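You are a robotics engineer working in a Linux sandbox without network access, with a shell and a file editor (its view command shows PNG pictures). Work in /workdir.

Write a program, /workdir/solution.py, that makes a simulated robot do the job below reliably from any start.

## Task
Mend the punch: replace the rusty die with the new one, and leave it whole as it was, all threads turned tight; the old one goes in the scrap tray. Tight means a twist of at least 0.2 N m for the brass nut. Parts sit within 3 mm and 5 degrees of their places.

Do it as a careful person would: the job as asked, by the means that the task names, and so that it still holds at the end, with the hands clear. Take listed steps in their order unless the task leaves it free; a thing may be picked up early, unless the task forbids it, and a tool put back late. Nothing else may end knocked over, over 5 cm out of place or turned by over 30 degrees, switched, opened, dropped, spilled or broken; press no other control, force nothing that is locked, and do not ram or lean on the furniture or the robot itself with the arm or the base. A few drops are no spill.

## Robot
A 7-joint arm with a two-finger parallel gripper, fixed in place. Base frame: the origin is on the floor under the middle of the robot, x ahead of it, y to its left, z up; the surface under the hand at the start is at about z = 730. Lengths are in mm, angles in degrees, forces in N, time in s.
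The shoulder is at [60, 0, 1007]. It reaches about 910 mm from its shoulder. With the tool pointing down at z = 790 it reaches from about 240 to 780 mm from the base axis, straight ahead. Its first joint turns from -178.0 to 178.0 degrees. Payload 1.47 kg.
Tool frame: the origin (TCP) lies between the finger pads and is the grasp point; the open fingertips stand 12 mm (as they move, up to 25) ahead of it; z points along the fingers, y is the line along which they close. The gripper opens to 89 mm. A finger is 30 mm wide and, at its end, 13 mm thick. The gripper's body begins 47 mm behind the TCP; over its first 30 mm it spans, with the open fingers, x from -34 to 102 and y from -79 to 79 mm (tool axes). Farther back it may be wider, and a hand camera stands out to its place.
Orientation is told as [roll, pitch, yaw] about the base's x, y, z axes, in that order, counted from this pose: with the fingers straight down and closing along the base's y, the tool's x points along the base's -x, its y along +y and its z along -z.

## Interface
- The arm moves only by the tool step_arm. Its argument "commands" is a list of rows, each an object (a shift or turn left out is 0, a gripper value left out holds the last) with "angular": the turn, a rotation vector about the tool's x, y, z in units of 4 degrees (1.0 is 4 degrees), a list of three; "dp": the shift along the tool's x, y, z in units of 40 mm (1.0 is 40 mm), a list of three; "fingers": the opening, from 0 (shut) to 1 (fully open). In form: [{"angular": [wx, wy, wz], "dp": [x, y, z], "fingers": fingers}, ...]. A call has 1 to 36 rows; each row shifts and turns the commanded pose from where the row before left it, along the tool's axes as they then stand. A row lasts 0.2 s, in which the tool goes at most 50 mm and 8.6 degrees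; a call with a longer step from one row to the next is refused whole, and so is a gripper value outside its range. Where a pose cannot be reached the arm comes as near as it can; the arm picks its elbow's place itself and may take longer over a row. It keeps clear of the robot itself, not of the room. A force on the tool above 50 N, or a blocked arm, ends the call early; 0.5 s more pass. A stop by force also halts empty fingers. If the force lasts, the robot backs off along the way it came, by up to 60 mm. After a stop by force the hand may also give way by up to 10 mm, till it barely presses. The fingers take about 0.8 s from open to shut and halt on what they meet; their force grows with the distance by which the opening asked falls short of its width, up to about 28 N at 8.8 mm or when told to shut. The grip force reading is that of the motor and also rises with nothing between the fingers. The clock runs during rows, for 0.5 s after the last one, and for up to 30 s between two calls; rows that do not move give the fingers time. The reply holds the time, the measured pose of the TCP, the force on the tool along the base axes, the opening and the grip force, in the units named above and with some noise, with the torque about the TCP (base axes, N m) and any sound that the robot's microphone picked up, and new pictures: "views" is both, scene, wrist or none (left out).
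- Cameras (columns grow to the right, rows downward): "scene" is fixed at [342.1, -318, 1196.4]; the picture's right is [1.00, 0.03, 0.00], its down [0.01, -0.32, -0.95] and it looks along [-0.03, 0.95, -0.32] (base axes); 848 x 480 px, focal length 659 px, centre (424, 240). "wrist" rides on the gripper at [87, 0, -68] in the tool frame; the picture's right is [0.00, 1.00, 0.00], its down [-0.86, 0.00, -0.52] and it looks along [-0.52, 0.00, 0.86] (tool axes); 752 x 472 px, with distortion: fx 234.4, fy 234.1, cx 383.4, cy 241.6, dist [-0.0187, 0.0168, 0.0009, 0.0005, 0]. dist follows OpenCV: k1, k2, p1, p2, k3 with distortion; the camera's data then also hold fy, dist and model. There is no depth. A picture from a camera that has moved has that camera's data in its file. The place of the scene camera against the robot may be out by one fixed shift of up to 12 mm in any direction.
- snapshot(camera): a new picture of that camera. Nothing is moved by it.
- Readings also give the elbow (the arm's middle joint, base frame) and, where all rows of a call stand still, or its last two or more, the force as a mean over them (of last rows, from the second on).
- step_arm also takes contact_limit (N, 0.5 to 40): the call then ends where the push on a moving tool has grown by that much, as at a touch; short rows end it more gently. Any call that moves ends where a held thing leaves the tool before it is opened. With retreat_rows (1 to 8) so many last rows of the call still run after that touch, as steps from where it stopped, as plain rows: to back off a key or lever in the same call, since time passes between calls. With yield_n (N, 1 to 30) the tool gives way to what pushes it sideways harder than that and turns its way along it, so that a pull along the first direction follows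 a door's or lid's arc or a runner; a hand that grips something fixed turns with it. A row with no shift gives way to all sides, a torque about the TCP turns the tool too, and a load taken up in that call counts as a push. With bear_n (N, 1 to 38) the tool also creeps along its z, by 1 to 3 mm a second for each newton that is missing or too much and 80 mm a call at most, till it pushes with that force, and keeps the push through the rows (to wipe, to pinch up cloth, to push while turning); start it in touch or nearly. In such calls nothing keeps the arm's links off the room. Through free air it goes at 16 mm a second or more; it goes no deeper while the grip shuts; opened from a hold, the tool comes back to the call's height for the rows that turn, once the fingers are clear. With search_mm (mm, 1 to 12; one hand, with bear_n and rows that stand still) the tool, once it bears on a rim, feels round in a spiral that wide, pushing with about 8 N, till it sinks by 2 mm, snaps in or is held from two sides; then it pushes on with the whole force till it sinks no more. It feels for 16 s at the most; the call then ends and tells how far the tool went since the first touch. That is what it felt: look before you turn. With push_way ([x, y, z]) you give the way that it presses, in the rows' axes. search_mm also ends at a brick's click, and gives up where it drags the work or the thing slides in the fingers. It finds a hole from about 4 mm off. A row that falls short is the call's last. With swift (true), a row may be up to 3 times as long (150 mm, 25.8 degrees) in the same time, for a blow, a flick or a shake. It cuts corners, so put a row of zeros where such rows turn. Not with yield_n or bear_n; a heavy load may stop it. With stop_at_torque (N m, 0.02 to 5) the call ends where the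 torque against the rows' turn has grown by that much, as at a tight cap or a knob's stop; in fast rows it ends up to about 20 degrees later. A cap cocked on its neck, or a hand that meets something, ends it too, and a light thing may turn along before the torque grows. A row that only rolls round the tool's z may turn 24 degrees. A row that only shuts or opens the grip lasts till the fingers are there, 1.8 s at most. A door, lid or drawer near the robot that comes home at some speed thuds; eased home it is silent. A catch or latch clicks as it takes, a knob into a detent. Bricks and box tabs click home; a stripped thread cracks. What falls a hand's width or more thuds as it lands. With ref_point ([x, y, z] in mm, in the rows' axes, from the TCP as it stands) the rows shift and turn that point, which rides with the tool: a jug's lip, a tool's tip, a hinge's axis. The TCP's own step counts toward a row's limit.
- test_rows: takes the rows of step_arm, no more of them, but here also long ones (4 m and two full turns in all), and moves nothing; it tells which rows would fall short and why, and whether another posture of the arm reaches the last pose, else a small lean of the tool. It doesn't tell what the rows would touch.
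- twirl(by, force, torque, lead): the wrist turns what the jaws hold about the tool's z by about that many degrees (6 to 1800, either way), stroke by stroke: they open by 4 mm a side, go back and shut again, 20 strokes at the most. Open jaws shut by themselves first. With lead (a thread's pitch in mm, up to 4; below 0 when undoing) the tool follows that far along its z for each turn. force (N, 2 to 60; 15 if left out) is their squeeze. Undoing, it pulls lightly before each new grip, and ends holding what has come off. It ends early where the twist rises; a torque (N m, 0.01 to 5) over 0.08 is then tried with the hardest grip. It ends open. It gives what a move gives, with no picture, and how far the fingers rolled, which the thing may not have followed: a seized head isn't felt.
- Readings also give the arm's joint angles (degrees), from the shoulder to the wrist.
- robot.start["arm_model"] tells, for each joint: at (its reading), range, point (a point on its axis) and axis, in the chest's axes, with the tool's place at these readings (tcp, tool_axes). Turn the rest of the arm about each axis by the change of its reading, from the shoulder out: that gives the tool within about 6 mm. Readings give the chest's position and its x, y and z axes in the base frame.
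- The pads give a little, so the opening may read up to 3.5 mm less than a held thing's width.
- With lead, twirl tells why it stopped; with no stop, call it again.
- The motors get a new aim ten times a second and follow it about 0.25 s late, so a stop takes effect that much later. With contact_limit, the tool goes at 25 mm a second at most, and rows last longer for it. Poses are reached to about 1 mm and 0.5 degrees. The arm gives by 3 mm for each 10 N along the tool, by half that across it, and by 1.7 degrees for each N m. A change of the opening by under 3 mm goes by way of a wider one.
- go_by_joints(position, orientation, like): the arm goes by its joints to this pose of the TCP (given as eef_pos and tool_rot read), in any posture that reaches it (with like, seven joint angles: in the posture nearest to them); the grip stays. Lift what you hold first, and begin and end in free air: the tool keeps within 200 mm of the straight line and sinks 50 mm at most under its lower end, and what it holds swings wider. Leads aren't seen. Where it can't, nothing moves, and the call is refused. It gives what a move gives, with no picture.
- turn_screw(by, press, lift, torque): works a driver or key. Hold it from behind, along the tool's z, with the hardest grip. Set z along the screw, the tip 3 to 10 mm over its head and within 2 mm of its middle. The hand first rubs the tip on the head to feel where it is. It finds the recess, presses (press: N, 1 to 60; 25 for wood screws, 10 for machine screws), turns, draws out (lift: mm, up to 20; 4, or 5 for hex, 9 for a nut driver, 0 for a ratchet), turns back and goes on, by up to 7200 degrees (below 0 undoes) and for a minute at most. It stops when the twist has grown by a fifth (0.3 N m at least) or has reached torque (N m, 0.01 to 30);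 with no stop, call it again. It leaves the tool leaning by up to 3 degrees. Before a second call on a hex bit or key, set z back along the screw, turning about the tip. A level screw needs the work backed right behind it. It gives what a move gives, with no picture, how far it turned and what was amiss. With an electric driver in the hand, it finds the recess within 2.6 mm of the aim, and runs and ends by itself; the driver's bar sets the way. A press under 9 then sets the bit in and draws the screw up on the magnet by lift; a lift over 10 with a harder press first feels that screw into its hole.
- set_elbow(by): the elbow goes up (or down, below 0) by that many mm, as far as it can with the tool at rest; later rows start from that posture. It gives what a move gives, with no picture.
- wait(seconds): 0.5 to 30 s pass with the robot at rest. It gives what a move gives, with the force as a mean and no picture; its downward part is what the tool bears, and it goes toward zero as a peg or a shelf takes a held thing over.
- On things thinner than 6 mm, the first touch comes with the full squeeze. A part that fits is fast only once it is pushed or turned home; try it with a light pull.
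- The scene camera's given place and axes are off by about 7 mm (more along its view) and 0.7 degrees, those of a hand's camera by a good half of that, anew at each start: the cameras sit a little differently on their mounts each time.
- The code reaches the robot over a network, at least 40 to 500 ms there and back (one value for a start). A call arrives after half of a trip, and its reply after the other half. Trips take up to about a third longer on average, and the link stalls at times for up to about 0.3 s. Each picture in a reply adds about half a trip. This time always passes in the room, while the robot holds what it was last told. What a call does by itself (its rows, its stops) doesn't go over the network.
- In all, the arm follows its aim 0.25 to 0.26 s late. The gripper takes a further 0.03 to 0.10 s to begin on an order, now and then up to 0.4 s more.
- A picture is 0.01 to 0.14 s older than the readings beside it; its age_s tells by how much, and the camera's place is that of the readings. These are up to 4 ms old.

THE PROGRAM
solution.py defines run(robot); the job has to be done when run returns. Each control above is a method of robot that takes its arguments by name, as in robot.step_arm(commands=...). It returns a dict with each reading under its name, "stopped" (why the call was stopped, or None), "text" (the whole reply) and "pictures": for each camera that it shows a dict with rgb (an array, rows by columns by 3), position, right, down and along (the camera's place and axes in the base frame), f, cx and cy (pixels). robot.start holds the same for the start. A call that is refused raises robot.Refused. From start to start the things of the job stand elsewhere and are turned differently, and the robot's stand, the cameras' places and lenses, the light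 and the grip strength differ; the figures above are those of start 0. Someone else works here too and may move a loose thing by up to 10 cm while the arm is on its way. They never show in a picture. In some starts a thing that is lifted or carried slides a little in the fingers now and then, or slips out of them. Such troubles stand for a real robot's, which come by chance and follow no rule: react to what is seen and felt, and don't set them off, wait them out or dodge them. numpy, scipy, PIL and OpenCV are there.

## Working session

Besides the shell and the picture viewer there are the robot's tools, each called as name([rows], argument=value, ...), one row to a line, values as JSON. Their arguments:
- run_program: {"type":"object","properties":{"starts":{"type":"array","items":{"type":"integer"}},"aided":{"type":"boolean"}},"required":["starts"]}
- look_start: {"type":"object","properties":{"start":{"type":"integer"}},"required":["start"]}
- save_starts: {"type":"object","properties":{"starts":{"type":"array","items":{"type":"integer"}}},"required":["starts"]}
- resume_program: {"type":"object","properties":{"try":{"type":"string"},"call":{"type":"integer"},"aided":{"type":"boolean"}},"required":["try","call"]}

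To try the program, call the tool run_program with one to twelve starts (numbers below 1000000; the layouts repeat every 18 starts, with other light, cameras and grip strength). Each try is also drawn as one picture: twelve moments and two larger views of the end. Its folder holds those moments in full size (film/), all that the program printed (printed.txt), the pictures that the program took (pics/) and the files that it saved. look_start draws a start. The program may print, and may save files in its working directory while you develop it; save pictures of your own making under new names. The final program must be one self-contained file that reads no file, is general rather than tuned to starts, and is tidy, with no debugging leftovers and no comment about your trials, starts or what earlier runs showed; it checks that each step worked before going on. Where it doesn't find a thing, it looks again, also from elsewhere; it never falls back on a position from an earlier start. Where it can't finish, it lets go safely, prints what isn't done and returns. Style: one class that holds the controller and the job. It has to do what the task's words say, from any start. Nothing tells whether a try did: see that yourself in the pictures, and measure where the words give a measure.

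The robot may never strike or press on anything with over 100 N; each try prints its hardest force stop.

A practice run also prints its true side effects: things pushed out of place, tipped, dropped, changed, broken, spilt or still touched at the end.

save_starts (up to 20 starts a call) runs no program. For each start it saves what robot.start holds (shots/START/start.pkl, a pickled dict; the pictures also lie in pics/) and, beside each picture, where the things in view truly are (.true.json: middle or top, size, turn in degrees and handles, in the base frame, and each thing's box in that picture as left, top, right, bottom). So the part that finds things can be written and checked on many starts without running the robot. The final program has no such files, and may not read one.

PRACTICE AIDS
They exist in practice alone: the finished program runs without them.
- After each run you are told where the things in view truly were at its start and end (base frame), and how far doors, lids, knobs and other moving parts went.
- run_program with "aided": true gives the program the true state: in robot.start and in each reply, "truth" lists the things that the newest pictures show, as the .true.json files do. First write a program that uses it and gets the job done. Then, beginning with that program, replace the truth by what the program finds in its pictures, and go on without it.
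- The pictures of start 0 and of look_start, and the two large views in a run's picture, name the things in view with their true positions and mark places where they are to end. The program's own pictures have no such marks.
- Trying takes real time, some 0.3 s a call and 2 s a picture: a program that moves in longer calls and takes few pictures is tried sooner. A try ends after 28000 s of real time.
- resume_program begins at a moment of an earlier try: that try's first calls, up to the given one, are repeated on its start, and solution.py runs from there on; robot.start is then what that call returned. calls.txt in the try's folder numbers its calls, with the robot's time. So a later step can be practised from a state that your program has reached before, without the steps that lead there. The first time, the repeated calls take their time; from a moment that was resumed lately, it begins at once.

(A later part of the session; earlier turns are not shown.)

```bash
cd /workdir && ls && wc -l p1.py p2.py dev.py && cat p2.py
```

```text
base.py
cal.pkl
cal0.pkl
col.pkl
d_.py
dev.py
dr.py
ds.py
e_.py
ed.py
exp.py
exp_curve.py
exp_drop.py
exp_probe.py
job1.py
jobcls.py
lg.py
log.txt
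m1.py
m2.py
main.py
meas.py
mk.py
o1.txt
o2.txt
old_brace_test.py
p1.py
p1_v028.py
p2.py
p2_v023.py
p2_v028.py
p2_v043.py
par0.pkl
pics
pl.py
runs
shots
sm.py
solution.py
sr.py
start0
t1.py
t10.py
t11.py
t12.py
t13.py
t14.py
t15.py
t16.py
t17.py
t18.py
t19.py
t2.py
t20.py
t3.py
t4.py
t5.py
t6.py
t7.py
t8.py
t9.py
tv.py
un.py
v
vw.py
  670 p1.py
 1002 p2.py
   67 dev.py
 1739 total
# ---------------------------------------------------------------------------- the job

BENCH = 730.0  # height of the work surface
MAP_CELL, MAP_CELLS = 4.0, 280  # the map of the bench around the punch
WRIST, REACH = 247.0, 705.0  # from the hand's origin to the wrist, and from there to the shoulder
NUT_OPENING = 35.0  # clears the nut, and the knob beside it
THREAD, STROKE = 1.5, 288.0  # the thread's pitch, and the turn that one grip gives
LEAD = THREAD * STROKE / 360
PITCHES = (-25.0, 68.0)  # how far the hand can tip its camera down and up, close to the bench
SURE = 0.72  # a fit with this score has found its part


class PunchRepair:
    """Drives the arm through the job.

    InterruptedError means that a step has to be tried again, RuntimeError that it cannot be done.
    """

    def __init__(self, robot):
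        self.robot, self.state = robot, robot.start
        self.shoulder = np.add(robot.start['chest position'], robot.start['arm_model']['point'][1])
        self.mount = np.eye(4)  # the true wrist camera in the frame of the reported one
        self.light = PLAIN_LIGHT
        self.punch = None
        self.site = None  # the punch's frame, turned so that the robot stands on its -y side
        self.things = []  # all that has been located, each with its shape and place
        self.rusty = self.die = self.pad = self.head = self.tray = self.nuts = None
        self.wood = np.zeros((MAP_CELLS, MAP_CELLS), bool)  # where bare bench has been seen
        self.clutter = np.zeros((MAP_CELLS, MAP_CELLS))  # how tall the unknown things may be
        self.held = self.hold = None  # the part in the fingers, and its pose in the hand
        self.span = 0.0  # the opening at which the fingers met it

    # ------------------------------------------------------------------------ moving

    @property
    def hand(self):
        turn = Rotation.from_euler('xyz', self.state['tool_rot'], degrees=True)
        return pose(self.state['eef_pos'], turn.as_rotvec(degrees=True))

    @property
    def opening(self):
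        return self.state['gripper_width']

    @property
    def wrist_angle(self):
        return self.state['joint angles'][6]

    @staticmethod
    def row(shift=(0, 0, 0), turn=(0, 0, 0)):
        """One command from a shift and a turn along the hand's axes."""
        return {'dp': (apply(FLIP, shift) / 40).tolist(),
                'angular': (apply(FLIP, turn) / 4).tolist()}

    def roll_rows(self, angle, rate, rise=0.0):
        """Rows that roll the hand by the angle, at most by the rate in each, while it rises."""
        count = max(1, int(np.ceil(abs(angle) / rate)))
        return [self.row(UP * rise / count, UP * angle / count)] * count

    def send(self, rows, **options):
        """Run the rows and see that a held part is still there. True if nothing stopped them."""
        for first in range(0, len(rows), 36):
            self.state = self.robot.step_arm(commands=rows[first:first + 36], **options)
            if self.held and self.opening < self.span - 4.5:
                part, self.held = self.held, None
                part.place, part.astray = self.hand @ self.hold, True
                raise InterruptedError(f'the {part.name} slipped out of the fingers')
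            if self.state['stopped']:
                return False
        return True

    def set_fingers(self, opening):
        self.send([{'fingers': min(opening / 89, 1.0)}] + [{}] * int(opening == 0))

    def let_go(self, opening):
        if self.held:
            self.held.place, self.held = self.hand @ self.hold, None
        self.set_fingers(opening)

    def stretch(self, hand):
        """The distance from the shoulder to the wrist of a hand in this pose."""
        return norm(apply(hand, UP * WRIST) - self.shoulder)

    def within_reach(self, hand):
        """The pose, leant outward as far as the arm needs to reach it."""
        outward = hand[:3, 3] - self.shoulder
        axis = np.cross(outward, UP) / norm(outward[:2])
        for lean in np.arange(0, 45, 0.5):
            leant = pose(turn=axis * lean) @ hand
            leant[:3, 3] = hand[:3, 3]
            if self.stretch(leant) < REACH:
                break
        return leant

    def spin_to(self, goal):
        """The turn about the vertical that leads to the goal, and the wrist's angle after it."""
        bearings = [np.degrees(np.arctan2(*(frame[:3, 3] - self.shoulder)[1::-1]))
                    for frame in (self.hand, goal)]
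        wrist = self.wrist_angle + wrap(bearings[1] - bearings[0])
        spin = wrap(yaw_of(goal) - yaw_of(self.hand))
        if abs(spin) > 15 and abs(wrist - spin) > 180:
            spin -= 360 * np.sign(spin)
        return spin, wrist - spin

    @staticmethod
    def route(start, goal, spin, step):
        """Poses at even steps along the straight line from the start to the goal."""
        shift, lean = goal[:3, 3] - start[:3, 3], lean_of(goal) - lean_of(start)
        count = int(np.ceil(max(1, norm(shift) / step, np.hypot(spin, norm(lean)) / 7.5)))
        return [pose(start[:3, 3] + shift * share, lean_of(start) + lean * share)
                @ level(yaw=yaw_of(start) + spin * share)
                for share in np.arange(1, count + 1) / count]

    def follow(self, poses, longest=45, **options):
        """Go through these poses. True if nothing stopped the hand."""
        rows, last = [], self.hand
        for goal in poses:
            for step in self.route(last, goal, wrap(yaw_of(goal) - yaw_of(last)), longest):
                change, last = inv(last) @ step, step
                rows.append(self.row(change[:3, 3], rotation_of(change)))
        return self.send(rows, **options)

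    def move(self, goal, step=25, **options):
        return self.follow(self.route(self.hand, goal, self.spin_to(goal)[0], step), **options)

    def settle(self, goal):
        """Correct the hand's pose until it is as near to the goal as the arm gets."""
        for _ in range(4):
            error = inv(self.hand) @ goal
            x, y, z = error[:3, 3]
            if np.hypot(x, y) < 0.6 and abs(z) < 1.5 and norm(rotation_of(error)) < 0.7:
                break
            self.move(goal, contact_limit=8)

    def rise(self, by, force=14):
        """Go straight up, feeling for a catch. True if there was none."""
        return self.move(self.within_reach(lifted(self.hand, by)), 5, contact_limit=force)

    def lower(self, goal, force, **options):
        """Go down to the goal or to a touch, and tell how far above the goal the hand ended."""
        self.move(goal, 4, contact_limit=force, **options)
        return self.hand[2, 3] - goal[2, 3]

    def travel(self, goal):
        """Go to the goal, or as near above it as is safe, passing just over all known things.

        The way along the bench, and all turning, keep to the robot's side of the punch,
        away from the tall things that stand behind it.
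        """
        for _ in range(3):
            start, spin = self.hand, self.spin_to(goal)[0]
            if gap(start, goal) < 60 and abs(spin) < 30:
                poses = self.route(start, goal, spin, 18)
            else:
                out, back = self.in_lane(start), self.in_lane(goal)
                poses = [*self.route(start, out, 0, 18), *self.route(out, back, spin, 18),
                         *self.route(back, goal, 0, 18)]
            poses = [self.within_reach(step) for step in [start, *poses]]
            needed = np.array([self.safe_height(step) for step in poses])
            needed[0] = max(needed[0], start[2, 3])
            way = np.cumsum([0] + [gap(a, b) + 3 for a, b in zip(poses, poses[1:])])
            heights = (needed - 1.2 * np.maximum(abs(way - way[:, None]) - 12, 0)).max(1)
            end = max(needed[-1], goal[2, 3])
            heights = np.maximum(heights, end - 1.2 * (way[-1] - way))
            poses = [self.within_reach(lifted(step, z - step[2, 3]))
                     for step, z in zip([*poses, poses[-1]], [*heights, end])]
            stopped = not self.follow(poses, 24)
            self.raise_elbow()
            error = inv(self.hand) @ poses[-1]
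            if not stopped or norm(error[:3, 3]) < 4 and norm(rotation_of(error)) < 5:
                return
            self.rise(25)
        raise RuntimeError('the way of the hand is blocked')

    def raise_elbow(self):
        """Bring the elbow back up when turns of the hand have swung it toward the robot's body."""
        if abs(self.state['joint angles'][2]) > 40 or 'blocked' in (self.state['stopped'] or ''):
            self.state = self.robot.set_elbow(by=150)

    def swing(self, goal):
        """Travel between poses that may lean far: the hand is upright while it is on its way."""
        for step in (upright(self.hand), upright(goal), goal):
            self.travel(step)

    def in_lane(self, frame, limit=0.0):
        """The pose, drawn forward to the robot's side of the punch."""
        local = inv(self.site) @ frame
        local[1, 3] = min(local[1, 3], limit)
        return self.site @ local

    # ------------------------------------------------------------------------ the bench

    def map_points(self):
        return apply(self.site, grid((0, 0), MAP_CELL, MAP_CELLS, 0))

    def read_map(self, chart, points):
        cells = apply(inv(self.site), points)[..., :2] / MAP_CELL + MAP_CELLS // 2
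        cells = np.clip(cells.round().astype(int), 0, MAP_CELLS - 1)
        return chart[cells[..., 1], cells[..., 0]]

    def map_bench(self, views):
        """Note where the bench is bare, and take what hides it behind the punch for tall."""
        points = self.map_points()
        for view in views:
            eye = eye_of(view)
            bare = sample(view.masks['wood'], project(view, points)) > 0.9
            steep = norm((points - eye)[..., :2], axis=-1) < 2 * (eye[2] - BENCH)
            self.wood |= ndimage.binary_opening(bare & steep & in_sight(view, points), iterations=2)
        behind = apply(inv(self.site), points)[..., 1] > 55
        strange = behind & ~self.wood & (self.height_at(points, 25) == BENCH)
        depth = ndimage.distance_transform_edt(strange)
        self.clutter = BENCH + 8 * MAP_CELL * np.maximum(depth - 2, 0)

    def known(self, skip=None):
        """The things that lie where they are believed to."""
        return [thing for thing in self.things
                if not (thing.astray or thing is self.held or thing is skip)]

    def height_at(self, points, margin, skip=None):
        """The height of the known things at these places, their outlines grown by the margin."""
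        heights = np.full(points.shape[:-1], BENCH)
        for thing in self.known(skip):
            for body in thing.shape.solids:
                corners = apply(thing.place, body.corners)
                covered = inside(shadow(corners), points[..., :2], margin)
                for hole in body.holes:
                    covered &= ~inside(hole, apply(inv(thing.place), points)[..., :2], -margin)
                heights[covered] = np.maximum(heights[covered], corners[:, 2].max())
        return heights

    def load_points(self):
        """Points on the hand and on what it holds, in the hand frame."""
        points = list(hand_hull(round(self.opening)))
        if self.held:
            points.append(apply(self.hold, self.held.shape.hull))
        return np.vstack(points)

    def safe_height(self, hand):
        """The lowest height at which a hand in this pose may pass.

        It also clears the tallest thing that lies loose, for that may have been moved.
        """
        points = apply(hand, self.load_points())
        head_is_off = self.head is not self.held and gap(self.head.place, self.punch) > 10
        floor = np.maximum(self.height_at(points, 16) + 11, BENCH + (52 if head_is_off else 36))
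        return hand[2, 3] + (floor - points[:, 2]).max()

    def crowding(self, hand, opening, skip=None):
        """By how many mm a hand in this pose comes too near to the things around it."""
        total = 0.0
        for points, margin, room in zip(hand_hull(round(opening)), (1.5, 8), (0.5, 2)):
            points = apply(hand, points)
            heights = np.maximum(self.height_at(points, margin, skip),
                                 self.read_map(self.clutter, points))
            total += np.clip(heights + room - points[:, 2], 0, 40).max()
        return total

    def easiest(self, hands, opening, skip=None):
        """Of these hand poses, the one with the most room and the least turning."""
        def cost(hand):
            spin, wrist = self.spin_to(hand)
            turning = abs(spin) / 100 + max(abs(wrist) - 150, 0) / 8
            return self.crowding(hand, opening, skip) + turning
        return min(map(self.within_reach, hands), key=cost)

    def free_spot(self, hands, room):
        """Where to put the held part: a pose of the hand, one of these shifted along the bench.

        The part comes to lie on bare bench, if possible near by and with this much room around it.
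        """
        bare = self.wood & (self.height_at(self.map_points(), 0) == BENCH)
        clearance = ndimage.distance_transform_edt(bare) * MAP_CELL
        opening, spots = round(self.opening + 14), []
        load = np.vstack([apply(self.hold, self.held.shape.hull), hand_hull(opening)[0]])
        places = apply(self.site, grid((0, 0), 10, 77, 0)[28:-28].reshape(-1, 3))
        for hand in hands:
            points = load @ hand[:3, :3].T
            margins = self.read_map(clearance, places[:, None] + points).min(1)
            for place, margin in zip(places[margins >= 12], margins[margins >= 12]):
                spot = hand.copy()
                spot[:3, 3] = place - UP * points[:, 2].min()
                distance = norm(place[:2] - self.shoulder[:2])
                leaning = norm(lean_of(hand)) > 20
                if 280 < distance < REACH - 20 and not (leaning and self.strained(spot)):
                    cost = (gap(spot, self.hand) + gap(spot, self.in_lane(spot))
                            + 8 * max(room - margin, 0) + max(distance - 600, 0))
                    spots.append((cost, spot))
        for _, spot in sorted(spots, key=lambda entry: entry[0])[:1500]:
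            if self.crowding(lifted(spot, 1), opening) < 0.5:
                return spot
        raise RuntimeError(f'no free place for the {self.held.name}')

    def strained(self, hand):
< truncated lines 363-750 >
...r body, cost in zip(shape.solids[::3], (0, 25)):  # the main solid, and a knob
            yaws = (0, 90)
            if len(body.outline) > 4:
                yaws = np.degrees(np.arctan2(across[1], across[0])) + np.arange(0, 180, 20)
            for axis in (level(yaw=yaw)[:3, 0] for yaw in yaws):
                lines.append((axis, body.corners.mean(0), np.ptp(body.corners @ axis), cost))
        shifts = (0, -0.3, 0.3) if shape.turn else (0,)
        return [(side * axis, middle + shift * shape.hull[:, 0].max() * np.array([1, 0, 0]), width,
                 cost + 60 * abs(shift))
                for (axis, middle, width, cost), side, shift in product(lines, (1, -1), shifts)
                if width < 70 and not (shift and (cost or axis[0] > 0.5))]

    def grips(self, part):
        """Ways to take a part however it lies, the best first: the hand's pose and the width."""
        result = []
        for axis, middle, width, extra in self.pinches(part):
            closing, middle = part.place[:3, :3] @ axis, apply(part.place, middle)
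            if abs(closing[2]) > 0.72:
                continue
            frame = (level(*middle, np.degrees(np.arctan2(-closing[0], closing[1])))
                     @ pose(turn=(np.degrees(np.arcsin(closing[2])), 0, 0)))
            for pitch in np.linspace(*PITCHES, 12):
                hand = frame @ pose(turn=(0, pitch, 0))
                cost, final = self.best_pitch(part.shape, inv(hand) @ part.place)
                cost += extra + abs(pitch) / 6 + abs(final) / 10 + 20 * abs(closing[2])
                for x, depth in product((0, -4, 4, -8, 8), (12, 16, 19, 21, 23, 25)):
                    result.append((cost + 1.5 * abs(x) + (depth - 12) ** 2 / 6,
                                   hand @ level(x, 0, depth), width))
        return [grip[1:] for grip in sorted(result, key=lambda grip: grip[0])]

    def grip_crowding(self, hand, width, part):
        """How near the hand comes to other things on its way to a grip, and as it shuts."""
        return sum(self.crowding(hand @ level(z=back), width + spare, part)
                   for back, spare in ((25, 12), (0, 12), (0, -4)))

    def best_grip(self, part):
        """The best grip for which there is room, or else the least crowded one."""
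        crowded = []
        for hand, width in self.grips(part):
            if apply(hand, hand_hull(round(width + 12))[0])[:, 2].min() < BENCH + 0.5:
                continue
            x, y, z = apply(inv(hand) @ part.place, part.shape.hull).T
            if z.max() > 43 or np.any((abs(x) < 16) & (abs(y) > width / 2 + 1.5) & (z > -25)):
                continue  # the part itself is in the way of the palm or the fingers
            if self.stretch(hand) > REACH or norm(lean_of(hand)) > 30 and self.strained(hand):
                continue
            crowding = self.grip_crowding(hand, width, part)
            if crowding == 0:
                return hand, width
            crowded.append((crowding, hand, width))
        if not crowded:
            raise RuntimeError(f'the {part.name} lies out of reach')
        return min(crowded, key=lambda grip: grip[0])[1:]

    def take_as_it_lies(self, part):
        """Pick up a part that has fallen over, or lies too close to other things."""
        hand, width = self.best_grip(part)
        self.set_fingers(width + 12)
        self.swing(hand @ level(z=50))
        self.move(hand @ level(z=50), 8, contact_limit=8)
        self.settle(hand @ level(z=50))
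        self.move(hand, 4, contact_limit=5)
        self.close_on(part, width)
        self.lift_clear()

    def lay_down(self):
        """Put the held part on a free place, turned as far toward upright as the hand can."""
        part, pitch = self.held, self.best_pitch(self.held.shape, self.hold)[1]
        spot = self.free_spot([level(yaw=yaw) @ pose(turn=(0, pitch, 0))
                               for yaw in yaw_of(self.site) + np.arange(0, 360, 30)], 60)
        self.swing(lifted(spot, 20))
        self.set_down(spot, slack=np.inf)
        self.travel(upright(self.hand))
        self.set_fingers(89)
        part.astray = True

    # ------------------------------------------------------------------------ the nuts

    def centre_on(self, nut, rise=0.0):
        """The level hand pose at a nut on its post, turned as the hand is now."""
        return level(*nut.home[:2, 3], nut.home[2, 3] + NUT.grip + rise, yaw_of(self.hand))

    def wind(self, wrist):
        """Roll the hand until the wrist joint is near this angle."""
        self.send(self.roll_rows(self.wrist_angle - wrist, 23))

    def regrip(self, nut, wrist, rise=0.0):
        """Take a nut on its post anew, with the wrist wound to this angle."""
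        self.let_go(NUT_OPENING)
        self.wind(wrist)
        self.move(self.centre_on(nut, rise))
        self.set_fingers(0)
        if self.opening < NUT.width - 4:
            nut.astray = True
            raise InterruptedError('the nut is no longer on its post')

    def braced_stroke(self, nut, press, way=1):
        """Turn a nut that slips in the fingers: the way is 1 to undo it and -1 to do it up.

        With the hand tilted and one fingertip pressed on the head beside the nut, that finger
        bears on the knurl harder than the gripper alone can squeeze.
        """
        side = np.sign((inv(self.punch) @ nut.home)[0, 3])
        pivot = {'ref_point': [0, 0, 18]}

        def axes():
            along = -side * way * level(yaw=yaw_of(self.hand))[:3, 0]
            return np.array([along, way * np.cross(UP, along), UP])

        def step(shift, turn):
            to_hand = self.hand[:3, :3].T @ axes().T
            return self.row(to_hand @ shift, way * to_hand @ turn)

        start = level(*self.centre_on(nut, 2)[:3, 3], yaw_of(self.punch) - 90 - 5 * way)
        self.move(start)
        self.settle(start)
        self.send([step((0, 0, 0), (-3, 4, 0)), {'fingers': 0}, {}], **pivot)
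        for count in range(20):
            force = axes() @ self.state['force']
            offset = axes() @ (apply(self.hand, -18 * UP) - nut.home[:3, 3])
            along = 0.3 * (force[0] - 0.7 * press) if 4 <= count <= 6 else 0.9 * (3 - offset[0])
            shift = along, 0.15 * force[1], np.clip(0.35 * (force[2] - press), -5, 5)
            if not self.send([step(shift, (0, 0, 5 * (count >= 6)))], **pivot):
                break
        self.relax()
        self.set_fingers(NUT_OPENING)
        self.relax()
        self.move(self.centre_on(nut, 2))

    def relax(self):
        """Give way until nothing pushes on the hand."""
        for _ in range(5):
            if norm(self.state['force']) < 3:
                break
            self.send([self.row(self.hand[:3, :3].T @ self.state['force'] / 3)])

    def loosen(self, nut):
        """Undo a tight nut, ever more firmly, until it turns with little torque."""
        for press in (0, 20, 24, 28, 28):
            if press:
                self.braced_stroke(nut, press)
            else:
                self.regrip(nut, 110)
                self.send(self.roll_rows(75, 5))
            self.regrip(nut, max(self.wrist_angle, -60))
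            if self.send(self.roll_rows(42, 6), stop_at_torque=0.14):
                return
            self.set_fingers(NUT_OPENING)
        raise RuntimeError('a nut is too tight for the fingers')

    def feel_top(self, nut):
        """The hand's height when its fingertips rest on a nut, on both sides of the post."""
        self.let_go(NUT_OPENING)
        self.move(self.centre_on(nut, 28))
        self.set_fingers(12)
        self.lower(self.centre_on(nut, 6), 2)
        self.send([{}] * 6, bear_n=4)
        height = self.hand[2, 3]
        self.move(lifted(self.hand, 7))
        self.set_fingers(NUT_OPENING)
        return height

    def go_to_nut(self, nut):
        self.set_fingers(NUT_OPENING)
        self.travel(self.centre_on(nut, 28))

    def straddle(self, nut, rise=0.0):
        """Bring the open fingers down on both sides of a nut."""
        self.settle(self.centre_on(nut, rise + 17))
        if self.lower(self.centre_on(nut, rise), 5) > 4:
            self.rise(8)
            self.settle(self.centre_on(nut, rise + 17))
            if self.lower(self.centre_on(nut, rise), 5) > 4:
                raise RuntimeError('the fingers do not pass over a nut')

    def unscrew(self, nut, rise=0.0):
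        """Turn a loose nut, which stands that much above its seat, off its post and hold it."""
        for _ in range(14):
            self.regrip(nut, 145, min(rise, 8.5))
            self.send(self.roll_rows(STROKE, 23, LEAD))
            rise += LEAD
            if rise > 7 and self.rise(8, 5):
                nut.place = self.hand @ level(z=-NUT.grip)
                self.close_on(nut, NUT.width)
                return self.lift_clear()
        raise RuntimeError('a nut does not come off')

    def take_off(self, nut):
        """Note how high a nut stands, unscrew it and leave it on the bench."""
        self.go_to_nut(nut)
        nut.seated = self.feel_top(nut)
        self.straddle(nut)
        self.loosen(nut)
        try:
            self.unscrew(nut)
        except InterruptedError as mishap:
            self.recover(mishap)
        self.transfer(nut, self.park)

    def screw_on(self):
        """Start the held nut on its post and turn it down to just above its seat.

        A nut that went further on its own would lever the head up at the other post.
        """
        nut = self.held
        self.travel(self.centre_on(nut, 25))
        self.wind(-145)
        place = level(*nut.home[:3, 3], yaw_of(self.hand @ self.hold))
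        self.push_home(lifted(self.enter(place, 14), 9), 4, 2.5)
        for tolerance in (0.45, 0.45, 0.45, 0.45, 0.8, 1.2):
            rise = self.feel_top(nut) - nut.seated
            if rise < -3:
                nut.astray = True
                raise InterruptedError('a nut has not stayed on its post')
            if rise < tolerance:
                nut.place = nut.home
                return
            self.straddle(nut, rise)
            depth = 0.92 * (rise - 0.2)
            strokes = int(np.ceil(depth / LEAD))
            advance = depth / strokes
            for count in range(strokes):
                self.regrip(nut, -145, rise - count * advance)
                self.send(self.roll_rows(-360 * advance / THREAD, 23, -advance - 0.5))
        self.unscrew(nut, rise)
        raise InterruptedError('a nut does not run down its thread')

    def tighten(self, nut):
        """Do a nut up until it bears more than the torque asked, and on while the grip holds."""
        self.go_to_nut(nut)
        self.straddle(nut)
        for torque in (0.28, 0.28, 0.28, 0.25, 0.23):
            self.regrip(nut, -90)
            self.send(self.roll_rows(-108, 3), stop_at_torque=torque)
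            if 'torque' in (self.state['stopped'] or ''):
                self.send(self.roll_rows(-36, 3))
                self.set_fingers(NUT_OPENING)
                self.rise(28)
                return
        raise RuntimeError('a nut does not get tight')

    def tighten_nuts(self):
        for nut in self.nuts * 2:
            self.tighten(nut)

    # ------------------------------------------------------------------------ the whole job

    def prepare(self):
        """Find the punch, the new die and the tray, and map the free bench."""
        views = self.find_punch()
        self.add('punch', BASE)
        self.add('guides', GUIDES)
        self.add('chute', CHUTE)
        self.rusty = self.add('rusty die', RUSTY_DIE, level(z=22))
        self.pad = self.add('pad', PAD, level(z=40))
        self.head = self.add('head', HEAD, level(z=43))
        self.nuts = [self.add('nut', NUT, level(x, 0, 66)) for x in POSTS]
        self.die = self.add('new die', NEW_DIE, level(z=22), astray=True)
        self.tray = self.add('scrap tray', TRAY, astray=True)
        for part, view in product((self.die, self.tray), views):
            if part.astray:
                found = self.detect(view, part, self.punch[:3, 3], 420)
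                if found.score > 0.82:
                    part.place, part.astray = found.place, False
        self.map_bench(views)
        for part in (self.tray, self.die):
            if part.astray:
                self.retrieve(part)
                self.map_bench(views)

    def inspect(self):
        """See that the old die is still in the tray and the punch whole, and take the hand away."""
        self.set_fingers(89)
        self.approach(self.tray, lambda: self.tray_pose(level(z=-RUSTY_DIE.grip)), 70)
        if not self.check_tray():
            self.transfer(self.rusty, self.scrap)
        for yaw in (90, 0, 180):
            self.travel(self.site @ level(0, 0, 165, yaw))
            if fit([self.look()], PUNCH, self.punch).score > SURE:
                return
        raise RuntimeError('the punch does not look as it did')

    def steps(self):
        return [('finding the parts', self.prepare),
                ('taking off the first nut', lambda: self.take_off(self.nuts[0])),
                ('taking off the second nut', lambda: self.take_off(self.nuts[1])),
                ('taking off the head', lambda: self.transfer(self.head, self.park)),
                ('taking off the pad', lambda: self.transfer(self.pad, self.park)),
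                ('scrapping the rusty die', lambda: self.transfer(self.rusty, self.scrap)),
                ('fitting the new die', lambda: self.transfer(self.die, self.insert, 9)),
                ('fitting the pad', lambda: self.transfer(self.pad, self.insert, 40)),
                ('fitting the head', lambda: self.transfer(self.head, self.insert, 26)),
                ('fitting the first nut', lambda: self.transfer(self.nuts[0], self.screw_on)),
                ('fitting the second nut', lambda: self.transfer(self.nuts[1], self.screw_on)),
                ('tightening the nuts', self.tighten_nuts),
                ('the last check', self.inspect)]

    def withdraw(self):
        """Put down what is held, and lift the open hand clear."""
        with suppress(InterruptedError, RuntimeError, self.robot.Refused):
            if self.held:
                self.park()
        with suppress(InterruptedError, self.robot.Refused):
            if self.held:
                self.lower(lifted(self.hand, -150), 3)
            self.let_go(self.opening + 9)
            self.rise(60)

    def run(self):
        steps = self.steps()
        for number, (_, step) in enumerate(steps):
            try:
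                step()
            except (InterruptedError, RuntimeError, self.robot.Refused) as problem:
                self.withdraw()
                left = ', '.join(name for name, _ in steps[number:])
                print(f'Stopped: {problem}. Not done: {left}.')
                return
        print('The punch has its new die, and the rusty one is in the scrap tray.')


def run(robot):
    PunchRepair(robot).run()
```

```bash
cd /workdir && sed -n 275,480p p2.py
```

```text
        for hand in hands:
            points = load @ hand[:3, :3].T
            margins = self.read_map(clearance, places[:, None] + points).min(1)
            for place, margin in zip(places[margins >= 12], margins[margins >= 12]):
                spot = hand.copy()
                spot[:3, 3] = place - UP * points[:, 2].min()
                distance = norm(place[:2] - self.shoulder[:2])
                leaning = norm(lean_of(hand)) > 20
                if 280 < distance < REACH - 20 and not (leaning and self.strained(spot)):
                    cost = (gap(spot, self.hand) + gap(spot, self.in_lane(spot))
                            + 8 * max(room - margin, 0) + max(distance - 600, 0))
                    spots.append((cost, spot))
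        for _, spot in sorted(spots, key=lambda entry: entry[0])[:1500]:
            if self.crowding(lifted(spot, 1), opening) < 0.5:
                return spot
        raise RuntimeError(f'no free place for the {self.held.name}')

    def strained(self, hand):
        """Whether the arm would be too straight or too folded, or its wrist, to lean like this."""
        inward = (self.shoulder - hand[:3, 3])[:2]
        return (not 360 < self.stretch(hand) < REACH - 20 or abs(self.spin_to(hand)[1]) > 150
                or hand[:2, 2] @ inward > 0.45 * norm(inward))

    # ------------------------------------------------------------------------ looking

    def look(self, past_held=True):
        """A view from the wrist camera; the fingers, and what they hold, count as its cover."""
        self.send([{}], views='wrist')
        cover = [(gripper(self.opening), self.hand)]
        if self.held and past_held:
            corners = apply(self.hold, self.held.shape.hull)
            block = solid(box(*np.abs(corners[:, :2]).max(0) + 3), corners[:, 2].min(), 0)
            cover.append(([block], self.hand))
        view = make_view(self.state['pictures']['wrist'], self.light, cover)
        return altered(view, mount=self.mount)

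    def first_views(self):
        """The pictures from the start, and then views from all around the robot."""
        pictures = self.robot.start['pictures']
        yield make_view(pictures['wrist'], PLAIN_LIGHT, [(gripper(self.opening), self.hand)])
        yield make_view(pictures['scene'], PLAIN_LIGHT)
        for bearing in (60, 20, 100, -20):
            self.move(lifted(self.hand, max(BENCH + 330 - self.hand[2, 3], 0)))
            self.move(level(*self.shoulder[:2], BENCH + 330, bearing) @ level(380))
            yield self.look()

    @staticmethod
    def spot_punch(view, centre, radius):
        return best_fit(view, PUNCH, scan(view, PUNCH, centre, radius, BENCH), FLAT, ZOOM)

    def note_punch(self, place):
        self.punch = place
        self.site = place @ level(yaw=180 * (apply(inv(place), self.shoulder)[1] > 0))

    def survey(self):
        """Look at the punch from all round, to fix its place and the camera's. Gives the views."""
        self.move(self.within_reach(self.site @ level(0, 0, 230, 90)), 40)
        view = self.look()
        ring = apply(self.site, at_height(filling(box(170, 120), [box(100, 55)], 4), 0))
        self.light = light_on(sample(view.rgb, project(view, ring[in_sight(view, ring)][None]))[0])
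        views, pairs = [], []
        for station in ((0, 0, 230, 90), (-70, 0, 165, 0), (90, 0, 165, 0), (0, -30, 145, -90),
                        (70, 0, 165, 180), (-90, 0, 165, 180)):
            self.move(self.within_reach(self.site @ level(*station)), 40)
            self.raise_elbow()
            views.append(self.look())
            found = self.spot_punch(views[-1], self.punch[:3, 3], 45 if pairs else 110)
            if found.score > SURE:
                turn = level(yaw=180 * round(wrap(yaw_of(found.place) - yaw_of(self.punch)) / 180))
                if not pairs:
                    self.note_punch(found.place @ turn)
                pairs += [altered(pair, points=apply(turn, pair.points)) for pair in found.pairs]
            elif len(views) > 1 and not pairs:
                return []
        found = fit(views, PUNCH, self.punch, FLAT, MOUNT, (100, 10, 3, 2, 2), pairs)
        views = [altered(view, mount=found.mount) for view in views]
        found = best_of(fit(views, PUNCH, found.place @ level(yaw=turn), reaches=(2,))
                        for turn in (0, 180))
        if found.score < SURE:
            return []
        self.note_punch(found.place)
        self.mount = found.mount
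        return views

    def find_punch(self):
        for view in self.first_views():
            found = self.spot_punch(view, self.shoulder, 750)
            if found.score > 0.45:
                self.note_punch(found.place)
                views = self.survey()
                if views:
                    return views
        raise RuntimeError('the punch is not to be seen')

    def add(self, name, shape, home=np.eye(4), astray=False):
        """Make a thing known. Its home is its place in the punch; astray, its place is unsure."""
        home = self.punch @ home
        self.things.append(Record(name=name, shape=shape, home=home, place=home, astray=astray,
                                  seated=None))
        return self.things[-1]

    def detect(self, view, part, centre, radius, floor=BENCH):
        """The best match for the part, standing upright, that is not another known thing."""
        others = [thing.place for thing in self.known(part) if thing.shape is part.shape]
        best = Record(place=None, score=0.0)
        for guess in scan(view, part.shape, centre, radius, floor):
            found = resting_fit(view, part.shape, [guess])
            if found.score <= best.score or any(gap(found.place, other) < 20 for other in others):
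                continue
            among_things = self.height_at(found.place[:3, 3][None], 25, part)[0] > BENCH
            if among_things or bench_around(view, part.shape, found.place) > 0.45:
                best = found
        return best

    def detect_fallen(self, views, part, centre):
        """The best match for the part in these views, however it lies."""
        ground, things = grid(centre, 2, 460, BENCH), self.known(part)
        bench = self.wood | (self.height_at(self.map_points(), 10) > BENCH)
        bench = ndimage.binary_fill_holes(ndimage.binary_dilation(bench, iterations=6))
        bench = self.read_map(bench, ground)
        charts = [colour_chart(view, part.shape, ground, bench, things) for view in views]
        blobs = colour_blobs(charts, centre, 330,
                             lambda points: self.read_map(self.clutter, points) < BENCH + 99)
        fixed = [(thing.shape.solids, thing.place) for thing in things
                 if norm(thing.place - thing.home) < 3]
        views = [altered(view, cover=view.cover + fixed) for view in views]
        twins = [thing.place[:3, 3] for thing in things if thing.shape is part.shape]
        matches = []
        for guesses in chain((likely_poses(charts, part.shape, blob) for blob in blobs),
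                             ([part.home], [part.place])):
            found = fit_any_way(views, part.shape, guesses, BENCH)
            if all(norm(twin - found.place[:3, 3]) > 10 for twin in twins):
                matches.append(found)
                if found.score > SURE:
                    break
        return best_of(matches)

    def look_around(self, part, place):
        """Look for a thing from four sides of a place."""
        centre, views = self.in_lane(place, -20)[:3, 3], []
        yaws = yaw_of(self.site) + np.arange(0, 360, 90)
        for yaw in sorted(yaws, key=lambda yaw: self.spin_to(level(*self.site[:3, 3], yaw))[1]):
            self.travel(level(*centre[:2], BENCH + 175, yaw))
            views.append(self.look())
        if part is self.tray:
            return best_of(self.detect(view, part, centre, 330) for view in views)
        return self.detect_fallen(views, part, centre)

    def search(self, part):
        """Look for a thing around its last known place, and then all along the bench."""
        for place in (part.place, *[self.site @ level(x) for x in (-220, 220, 0)]):
            found = self.look_around(part, place)
            if found.score > 0.45 and gap(self.in_lane(found.place), self.hand) > 100:
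                part.place = found.place
                found = best_of([found, self.look_around(part, found.place)])
            if found.score > 0.6:
                part.place, part.astray = found.place, False
                return
        raise RuntimeError(f'the {part.name} is not to be seen')

    def approach(self, part, hand_for, height):
        """Hover over a thing that has just been seen from there; returns the hand's pose at it."""
        enough = 0.6
        for _ in range(8):
            if part.astray:
                self.retrieve(part)
                enough -= 0.08  # several views now agree on the place
            self.travel(lifted(hand_for(), height))
            view = self.look()
            found = resting_fit(view, part.shape, [part.place])
            if found.score < SURE:
                found = best_of([found, self.detect(view, part, part.place[:3, 3], 150)])
            if found.score < enough:
                part.astray = True
                continue
            part.place = found.place
            goal = hand_for()
            if gap(goal, self.hand) < 8 and abs(self.spin_to(goal)[0]) < 15:
                return goal
        raise RuntimeError(f'the {part.name} cannot be located')

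    def measure_hold(self):
        """See how the part sits in the fingers now: it may have slid, or swung about its grip."""
        view, shape = self.look(past_held=False), self.held.shape
        seen = fit([view], shape, self.hand @ self.hold)
        searches = ((1, [0], [0], [0]), (0.8, (0, -7, 7), (0, -5), (0, -12, 12)),
                    (0.55, range(-36, 37, 12), [-3], range(-90, 91, 15)))
        for enough, slides, sags, swings in searches:
            if seen.score < enough:
                guesses = (pose((0, 0, z - 15), (0, swing, 0)) @ pose((x, 0, 15)) @ self.hold
                           for x, z, swing in product(slides, sags, swings))
                moved = best_of(fit([view], shape, self.hand @ guess, SLIDING) for guess in guesses)
                if moved.score > seen.score + 0.05:
                    seen = moved
        if seen.score > 0.55:
            self.hold = inv(self.hand) @ seen.place
        if norm(lean_of(self.hold)) > 15:
            raise InterruptedError(f'the {self.held.name} has swung round in the fingers')

    # ------------------------------------------------------------------------ handling parts

    def grasp_pose(self, part):
        """The pose of the hand that takes an upright part by its sides."""
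        turns = (0, 180) if part.shape.turn else range(0, 360, 30)
        place = part.place
        if not part.shape.turn:
```

```bash
cd /workdir && sed -n 480,680p p2.py
```

```text
        if not part.shape.turn:
            place = place @ level(yaw=yaw_of(self.punch) - yaw_of(place))
        return self.easiest([place @ level(z=part.shape.grip, yaw=turn) for turn in turns],
                            part.shape.width + 14, part)

    def close_on(self, part, width):
        """Shut the fingers and check that they hold something of this width."""
        self.set_fingers(0)
        if not -3.5 < self.opening - width < 2:
            part.astray = True
            raise InterruptedError(f'the fingers missed the {part.name}')
        self.held, self.hold, self.span = part, inv(self.hand) @ part.place, self.opening
        if not part.shape.turn:
            self.hold = self.hold @ level(yaw=-yaw_of(self.hold))

    def pick(self, part):
        """Find a part where it lies now, grip it and lift it clear."""
        self.set_fingers(89)
        goal = self.approach(part, lambda: self.grasp_pose(part), 40)
        self.set_fingers(part.shape.width + 14)
        self.settle(goal @ level(z=part.shape.face - part.shape.grip + 30))
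        if self.lower(goal, 5) > 7:
            part.astray = True
            raise InterruptedError(f'the fingers met something above the {part.name}')
        if self.state['stopped']:
            self.rise(1.5)
        self.close_on(part, part.shape.width)
        self.lift_clear()

    def lift_clear(self):
        """Draw the held part straight up, off the posts or out of the nest."""
        points = apply(self.hand @ self.hold, self.held.shape.hull)
        top = self.hand[2, 3] + max((self.height_at(points, 7) + 6 - points[:, 2]).max(), 12)
        for _ in range(4):
            if self.hand[2, 3] > top - 2 or self.rise(top - self.hand[2, 3]):
                return
        raise RuntimeError(f'the {self.held.name} is stuck')

    def hover(self, place, height):
        """Bring the held part over a place; returns the pose of the hand that puts it there."""
        self.travel(lifted(place @ inv(self.hold), height))
        self.measure_hold()
        return place @ inv(self.hold)

    def set_down(self, goal, floor=BENCH, slack=7):
        """Lower the held part from above the goal onto a floor at this height, and let go."""
        goal = self.within_reach(goal)
        goal = lifted(goal, floor - apply(goal, self.load_points())[:, 2].min())
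        self.move(lifted(goal, self.hand[2, 3] - goal[2, 3]))
        early = self.lower(lifted(goal, -50), 3) - 50
        if early > slack:
            self.wood &= norm((self.map_points() - goal[:3, 3])[..., :2], axis=-1) > 30
            self.hold = lifted(self.hold, -early)  # or else the part hangs lower than is known
            self.rise(15)
            raise InterruptedError(f'something is in the way of the {self.held.name}')
        self.let_go(self.opening + 12)
        self.move(self.within_reach(self.hand @ level(z=36)), 5, contact_limit=14)

    def park(self):
        """Stand the held part on a free place of the bench."""
        part = self.held
        turn = wrap(yaw_of(self.hand @ self.hold) - yaw_of(self.site))
        yaw = yaw_of(self.site) + (180 * round(turn / 180) if part.shape.turn else turn)
        spot = self.free_spot([level(yaw=yaw) @ inv(self.hold)], 36) @ self.hold
        self.set_down(self.hover(spot, 20))
        part.place = level(*part.place[:2, 3], BENCH, yaw_of(part.place))

    def tray_pose(self, hold):
        """The pose of the hand that brings a part, held like this, to the floor of the tray."""
        return self.easiest([self.tray.place @ level(z=6, yaw=turn) @ inv(hold)
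                             for turn in range(0, 360, 90)], min(self.opening + 30, 89))

    def scrapped(self, part):
        """Whether this part is the rusty die, and is known to lie in the tray."""
        middle = apply(inv(self.tray.place) @ part.place, part.shape.middle)
        return (part is self.rusty and not part.astray and middle[2] < 40
                and inside(box(45, 36), middle[:2]))

    def check_tray(self):
        """Look down into the tray. True if the rusty die lies there."""
        found = self.detect(self.look(), self.rusty, self.tray.place[:3, 3], 60, BENCH + 4)
        if found.score > 0.6:
            self.rusty.place = found.place
        self.rusty.astray = found.score <= 0.6
        return self.scrapped(self.rusty)

    def scrap(self):
        """Lay the held die into the tray and see that it lies there."""
        self.approach(self.tray, lambda: self.tray_pose(self.hold), 70)
        self.measure_hold()
        self.set_down(self.tray_pose(self.hold), BENCH + 4)
        self.set_fingers(89)
        self.rise(30)
        if not self.check_tray():
            raise InterruptedError('the rusty die is not seen in the tray')

    def enter(self, place, entry):
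        """Hold the part just above the height at which it meets its guides."""
        part = self.held
        goal = self.hover(place, entry + 8)
        offset = self.hold[:3, 3] + UP * part.shape.grip
        if norm(lean_of(self.hold)) > 6 or abs(offset[0]) > 5 or not -5 < offset[2] < 2:
            raise InterruptedError(f'the {part.name} needs a better grip')
        self.settle(lifted(goal, entry + 2.5))
        return goal

    def push_home(self, goal, force, slack):
        """Go down the guides, feeling for them where the part catches."""
        short = self.lower(lifted(goal, -2), force) - 2
        for _ in range(2):
            if short < slack:
                return
            self.send([{}] * 3, bear_n=force, search_mm=3)
            short = self.hand[2, 3] - goal[2, 3]
            if short >= slack:
                short = self.lower(lifted(self.hand, -short - 2), force) - 2
        if short >= slack:
            self.lift_clear()
            raise InterruptedError(f'the {self.held.name} does not go in')

    def insert(self, entry):
        """Put the held part in its place in the punch and see that it lies there."""
        part = self.held
        self.push_home(self.enter(part.home, entry), 7, 2)
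        self.let_go(self.opening + 12)
        self.rise(40)
        self.set_fingers(89)
        found = resting_fit(self.look(), part.shape, [part.home])
        error = inv(part.home) @ found.place
        part.place = found.place
        if found.score < 0.6 or norm(error[:3, 3]) > 2.6 or norm(rotation_of(error)) > 4:
            part.astray = True
            raise InterruptedError(f'the {part.name} does not lie in its place')

    def transfer(self, part, deliver, *arguments):
        """Take a part and deliver it, starting over after each mishap."""
        for attempt in range(10):
            try:
                if attempt and self.held:
                    self.lay_down()
                if part.astray:
                    self.retrieve(part)
                if not self.held:
                    if self.scrapped(part):
                        return
                    self.pick(part)
                deliver(*arguments)
                return
            except InterruptedError as mishap:
                self.recover(mishap)
        raise RuntimeError(f'the {part.name} could not be put in its place')

    def recover(self, mishap):
        print(f'Trying again: {mishap}.')
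        if not self.held:
            self.set_fingers(self.opening + 10)
            self.rise(30)

    # ------------------------------------------------------------------------ fallen parts

    def retrieve(self, part):
        """Find a thing that has gone astray, and see that it stands upright and free."""
        for _ in range(6):
            self.search(part)
            if part is self.tray or self.scrapped(part):
                return
            if part.shape.reversible and part.place[2, 2] < 0:
                part.place = part.place @ pose(2 * part.shape.middle, (180, 0, 0))
            if norm(lean_of(part.place)) < 7:
                if part.place[2, 3] < BENCH + 3:
                    part.place = level(*part.place[:2, 3], BENCH, yaw_of(part.place))
                if self.grip_crowding(self.grasp_pose(part), part.shape.width, part) < 1:
                    return
            self.take_as_it_lies(part)
            self.lay_down()
        raise RuntimeError(f'the {part.name} cannot be stood upright')

    @staticmethod
    def best_pitch(shape, hold):
        """The pitch of the hand that does most to right a part held like this, and its cost.

        What cannot be stood upright at once is stood on its end, to be gripped anew.
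        """
        ends = np.cross((0, 1, 0), hold[:3, 2]) if not shape.turn else hold[:3, 0]
        aims = [(hold[:3, 2], 0, 1), (ends, 30, 4), (-ends, 30, 4)]
        aims += [(-hold[:3, 2], 0, 1)] * shape.reversible
        choices = [(200.0, 0.0)]
        for (x, _, z), extra, weight in aims:
            if np.hypot(x, z) > 0.9:
                needed = np.degrees(np.arctan2(-x, z))
                pitch = np.clip(needed, *PITCHES)
                choices.append((extra + weight * abs(needed - pitch), pitch))
        return min(choices)

    @staticmethod
    def pinches(part):
        """The lines along which fingers can close on a part: direction, middle, width and cost."""
        shape, height = part.shape, part.shape.hull[:, 2].max()
        across = np.cross(UP, part.place[:3, 2]) @ part.place[:3, :3]
        lines = [(UP, UP * height / 2, height, 0)]
        for body, cost in zip(shape.solids[::3], (0, 25)):  # the main solid, and a knob
```

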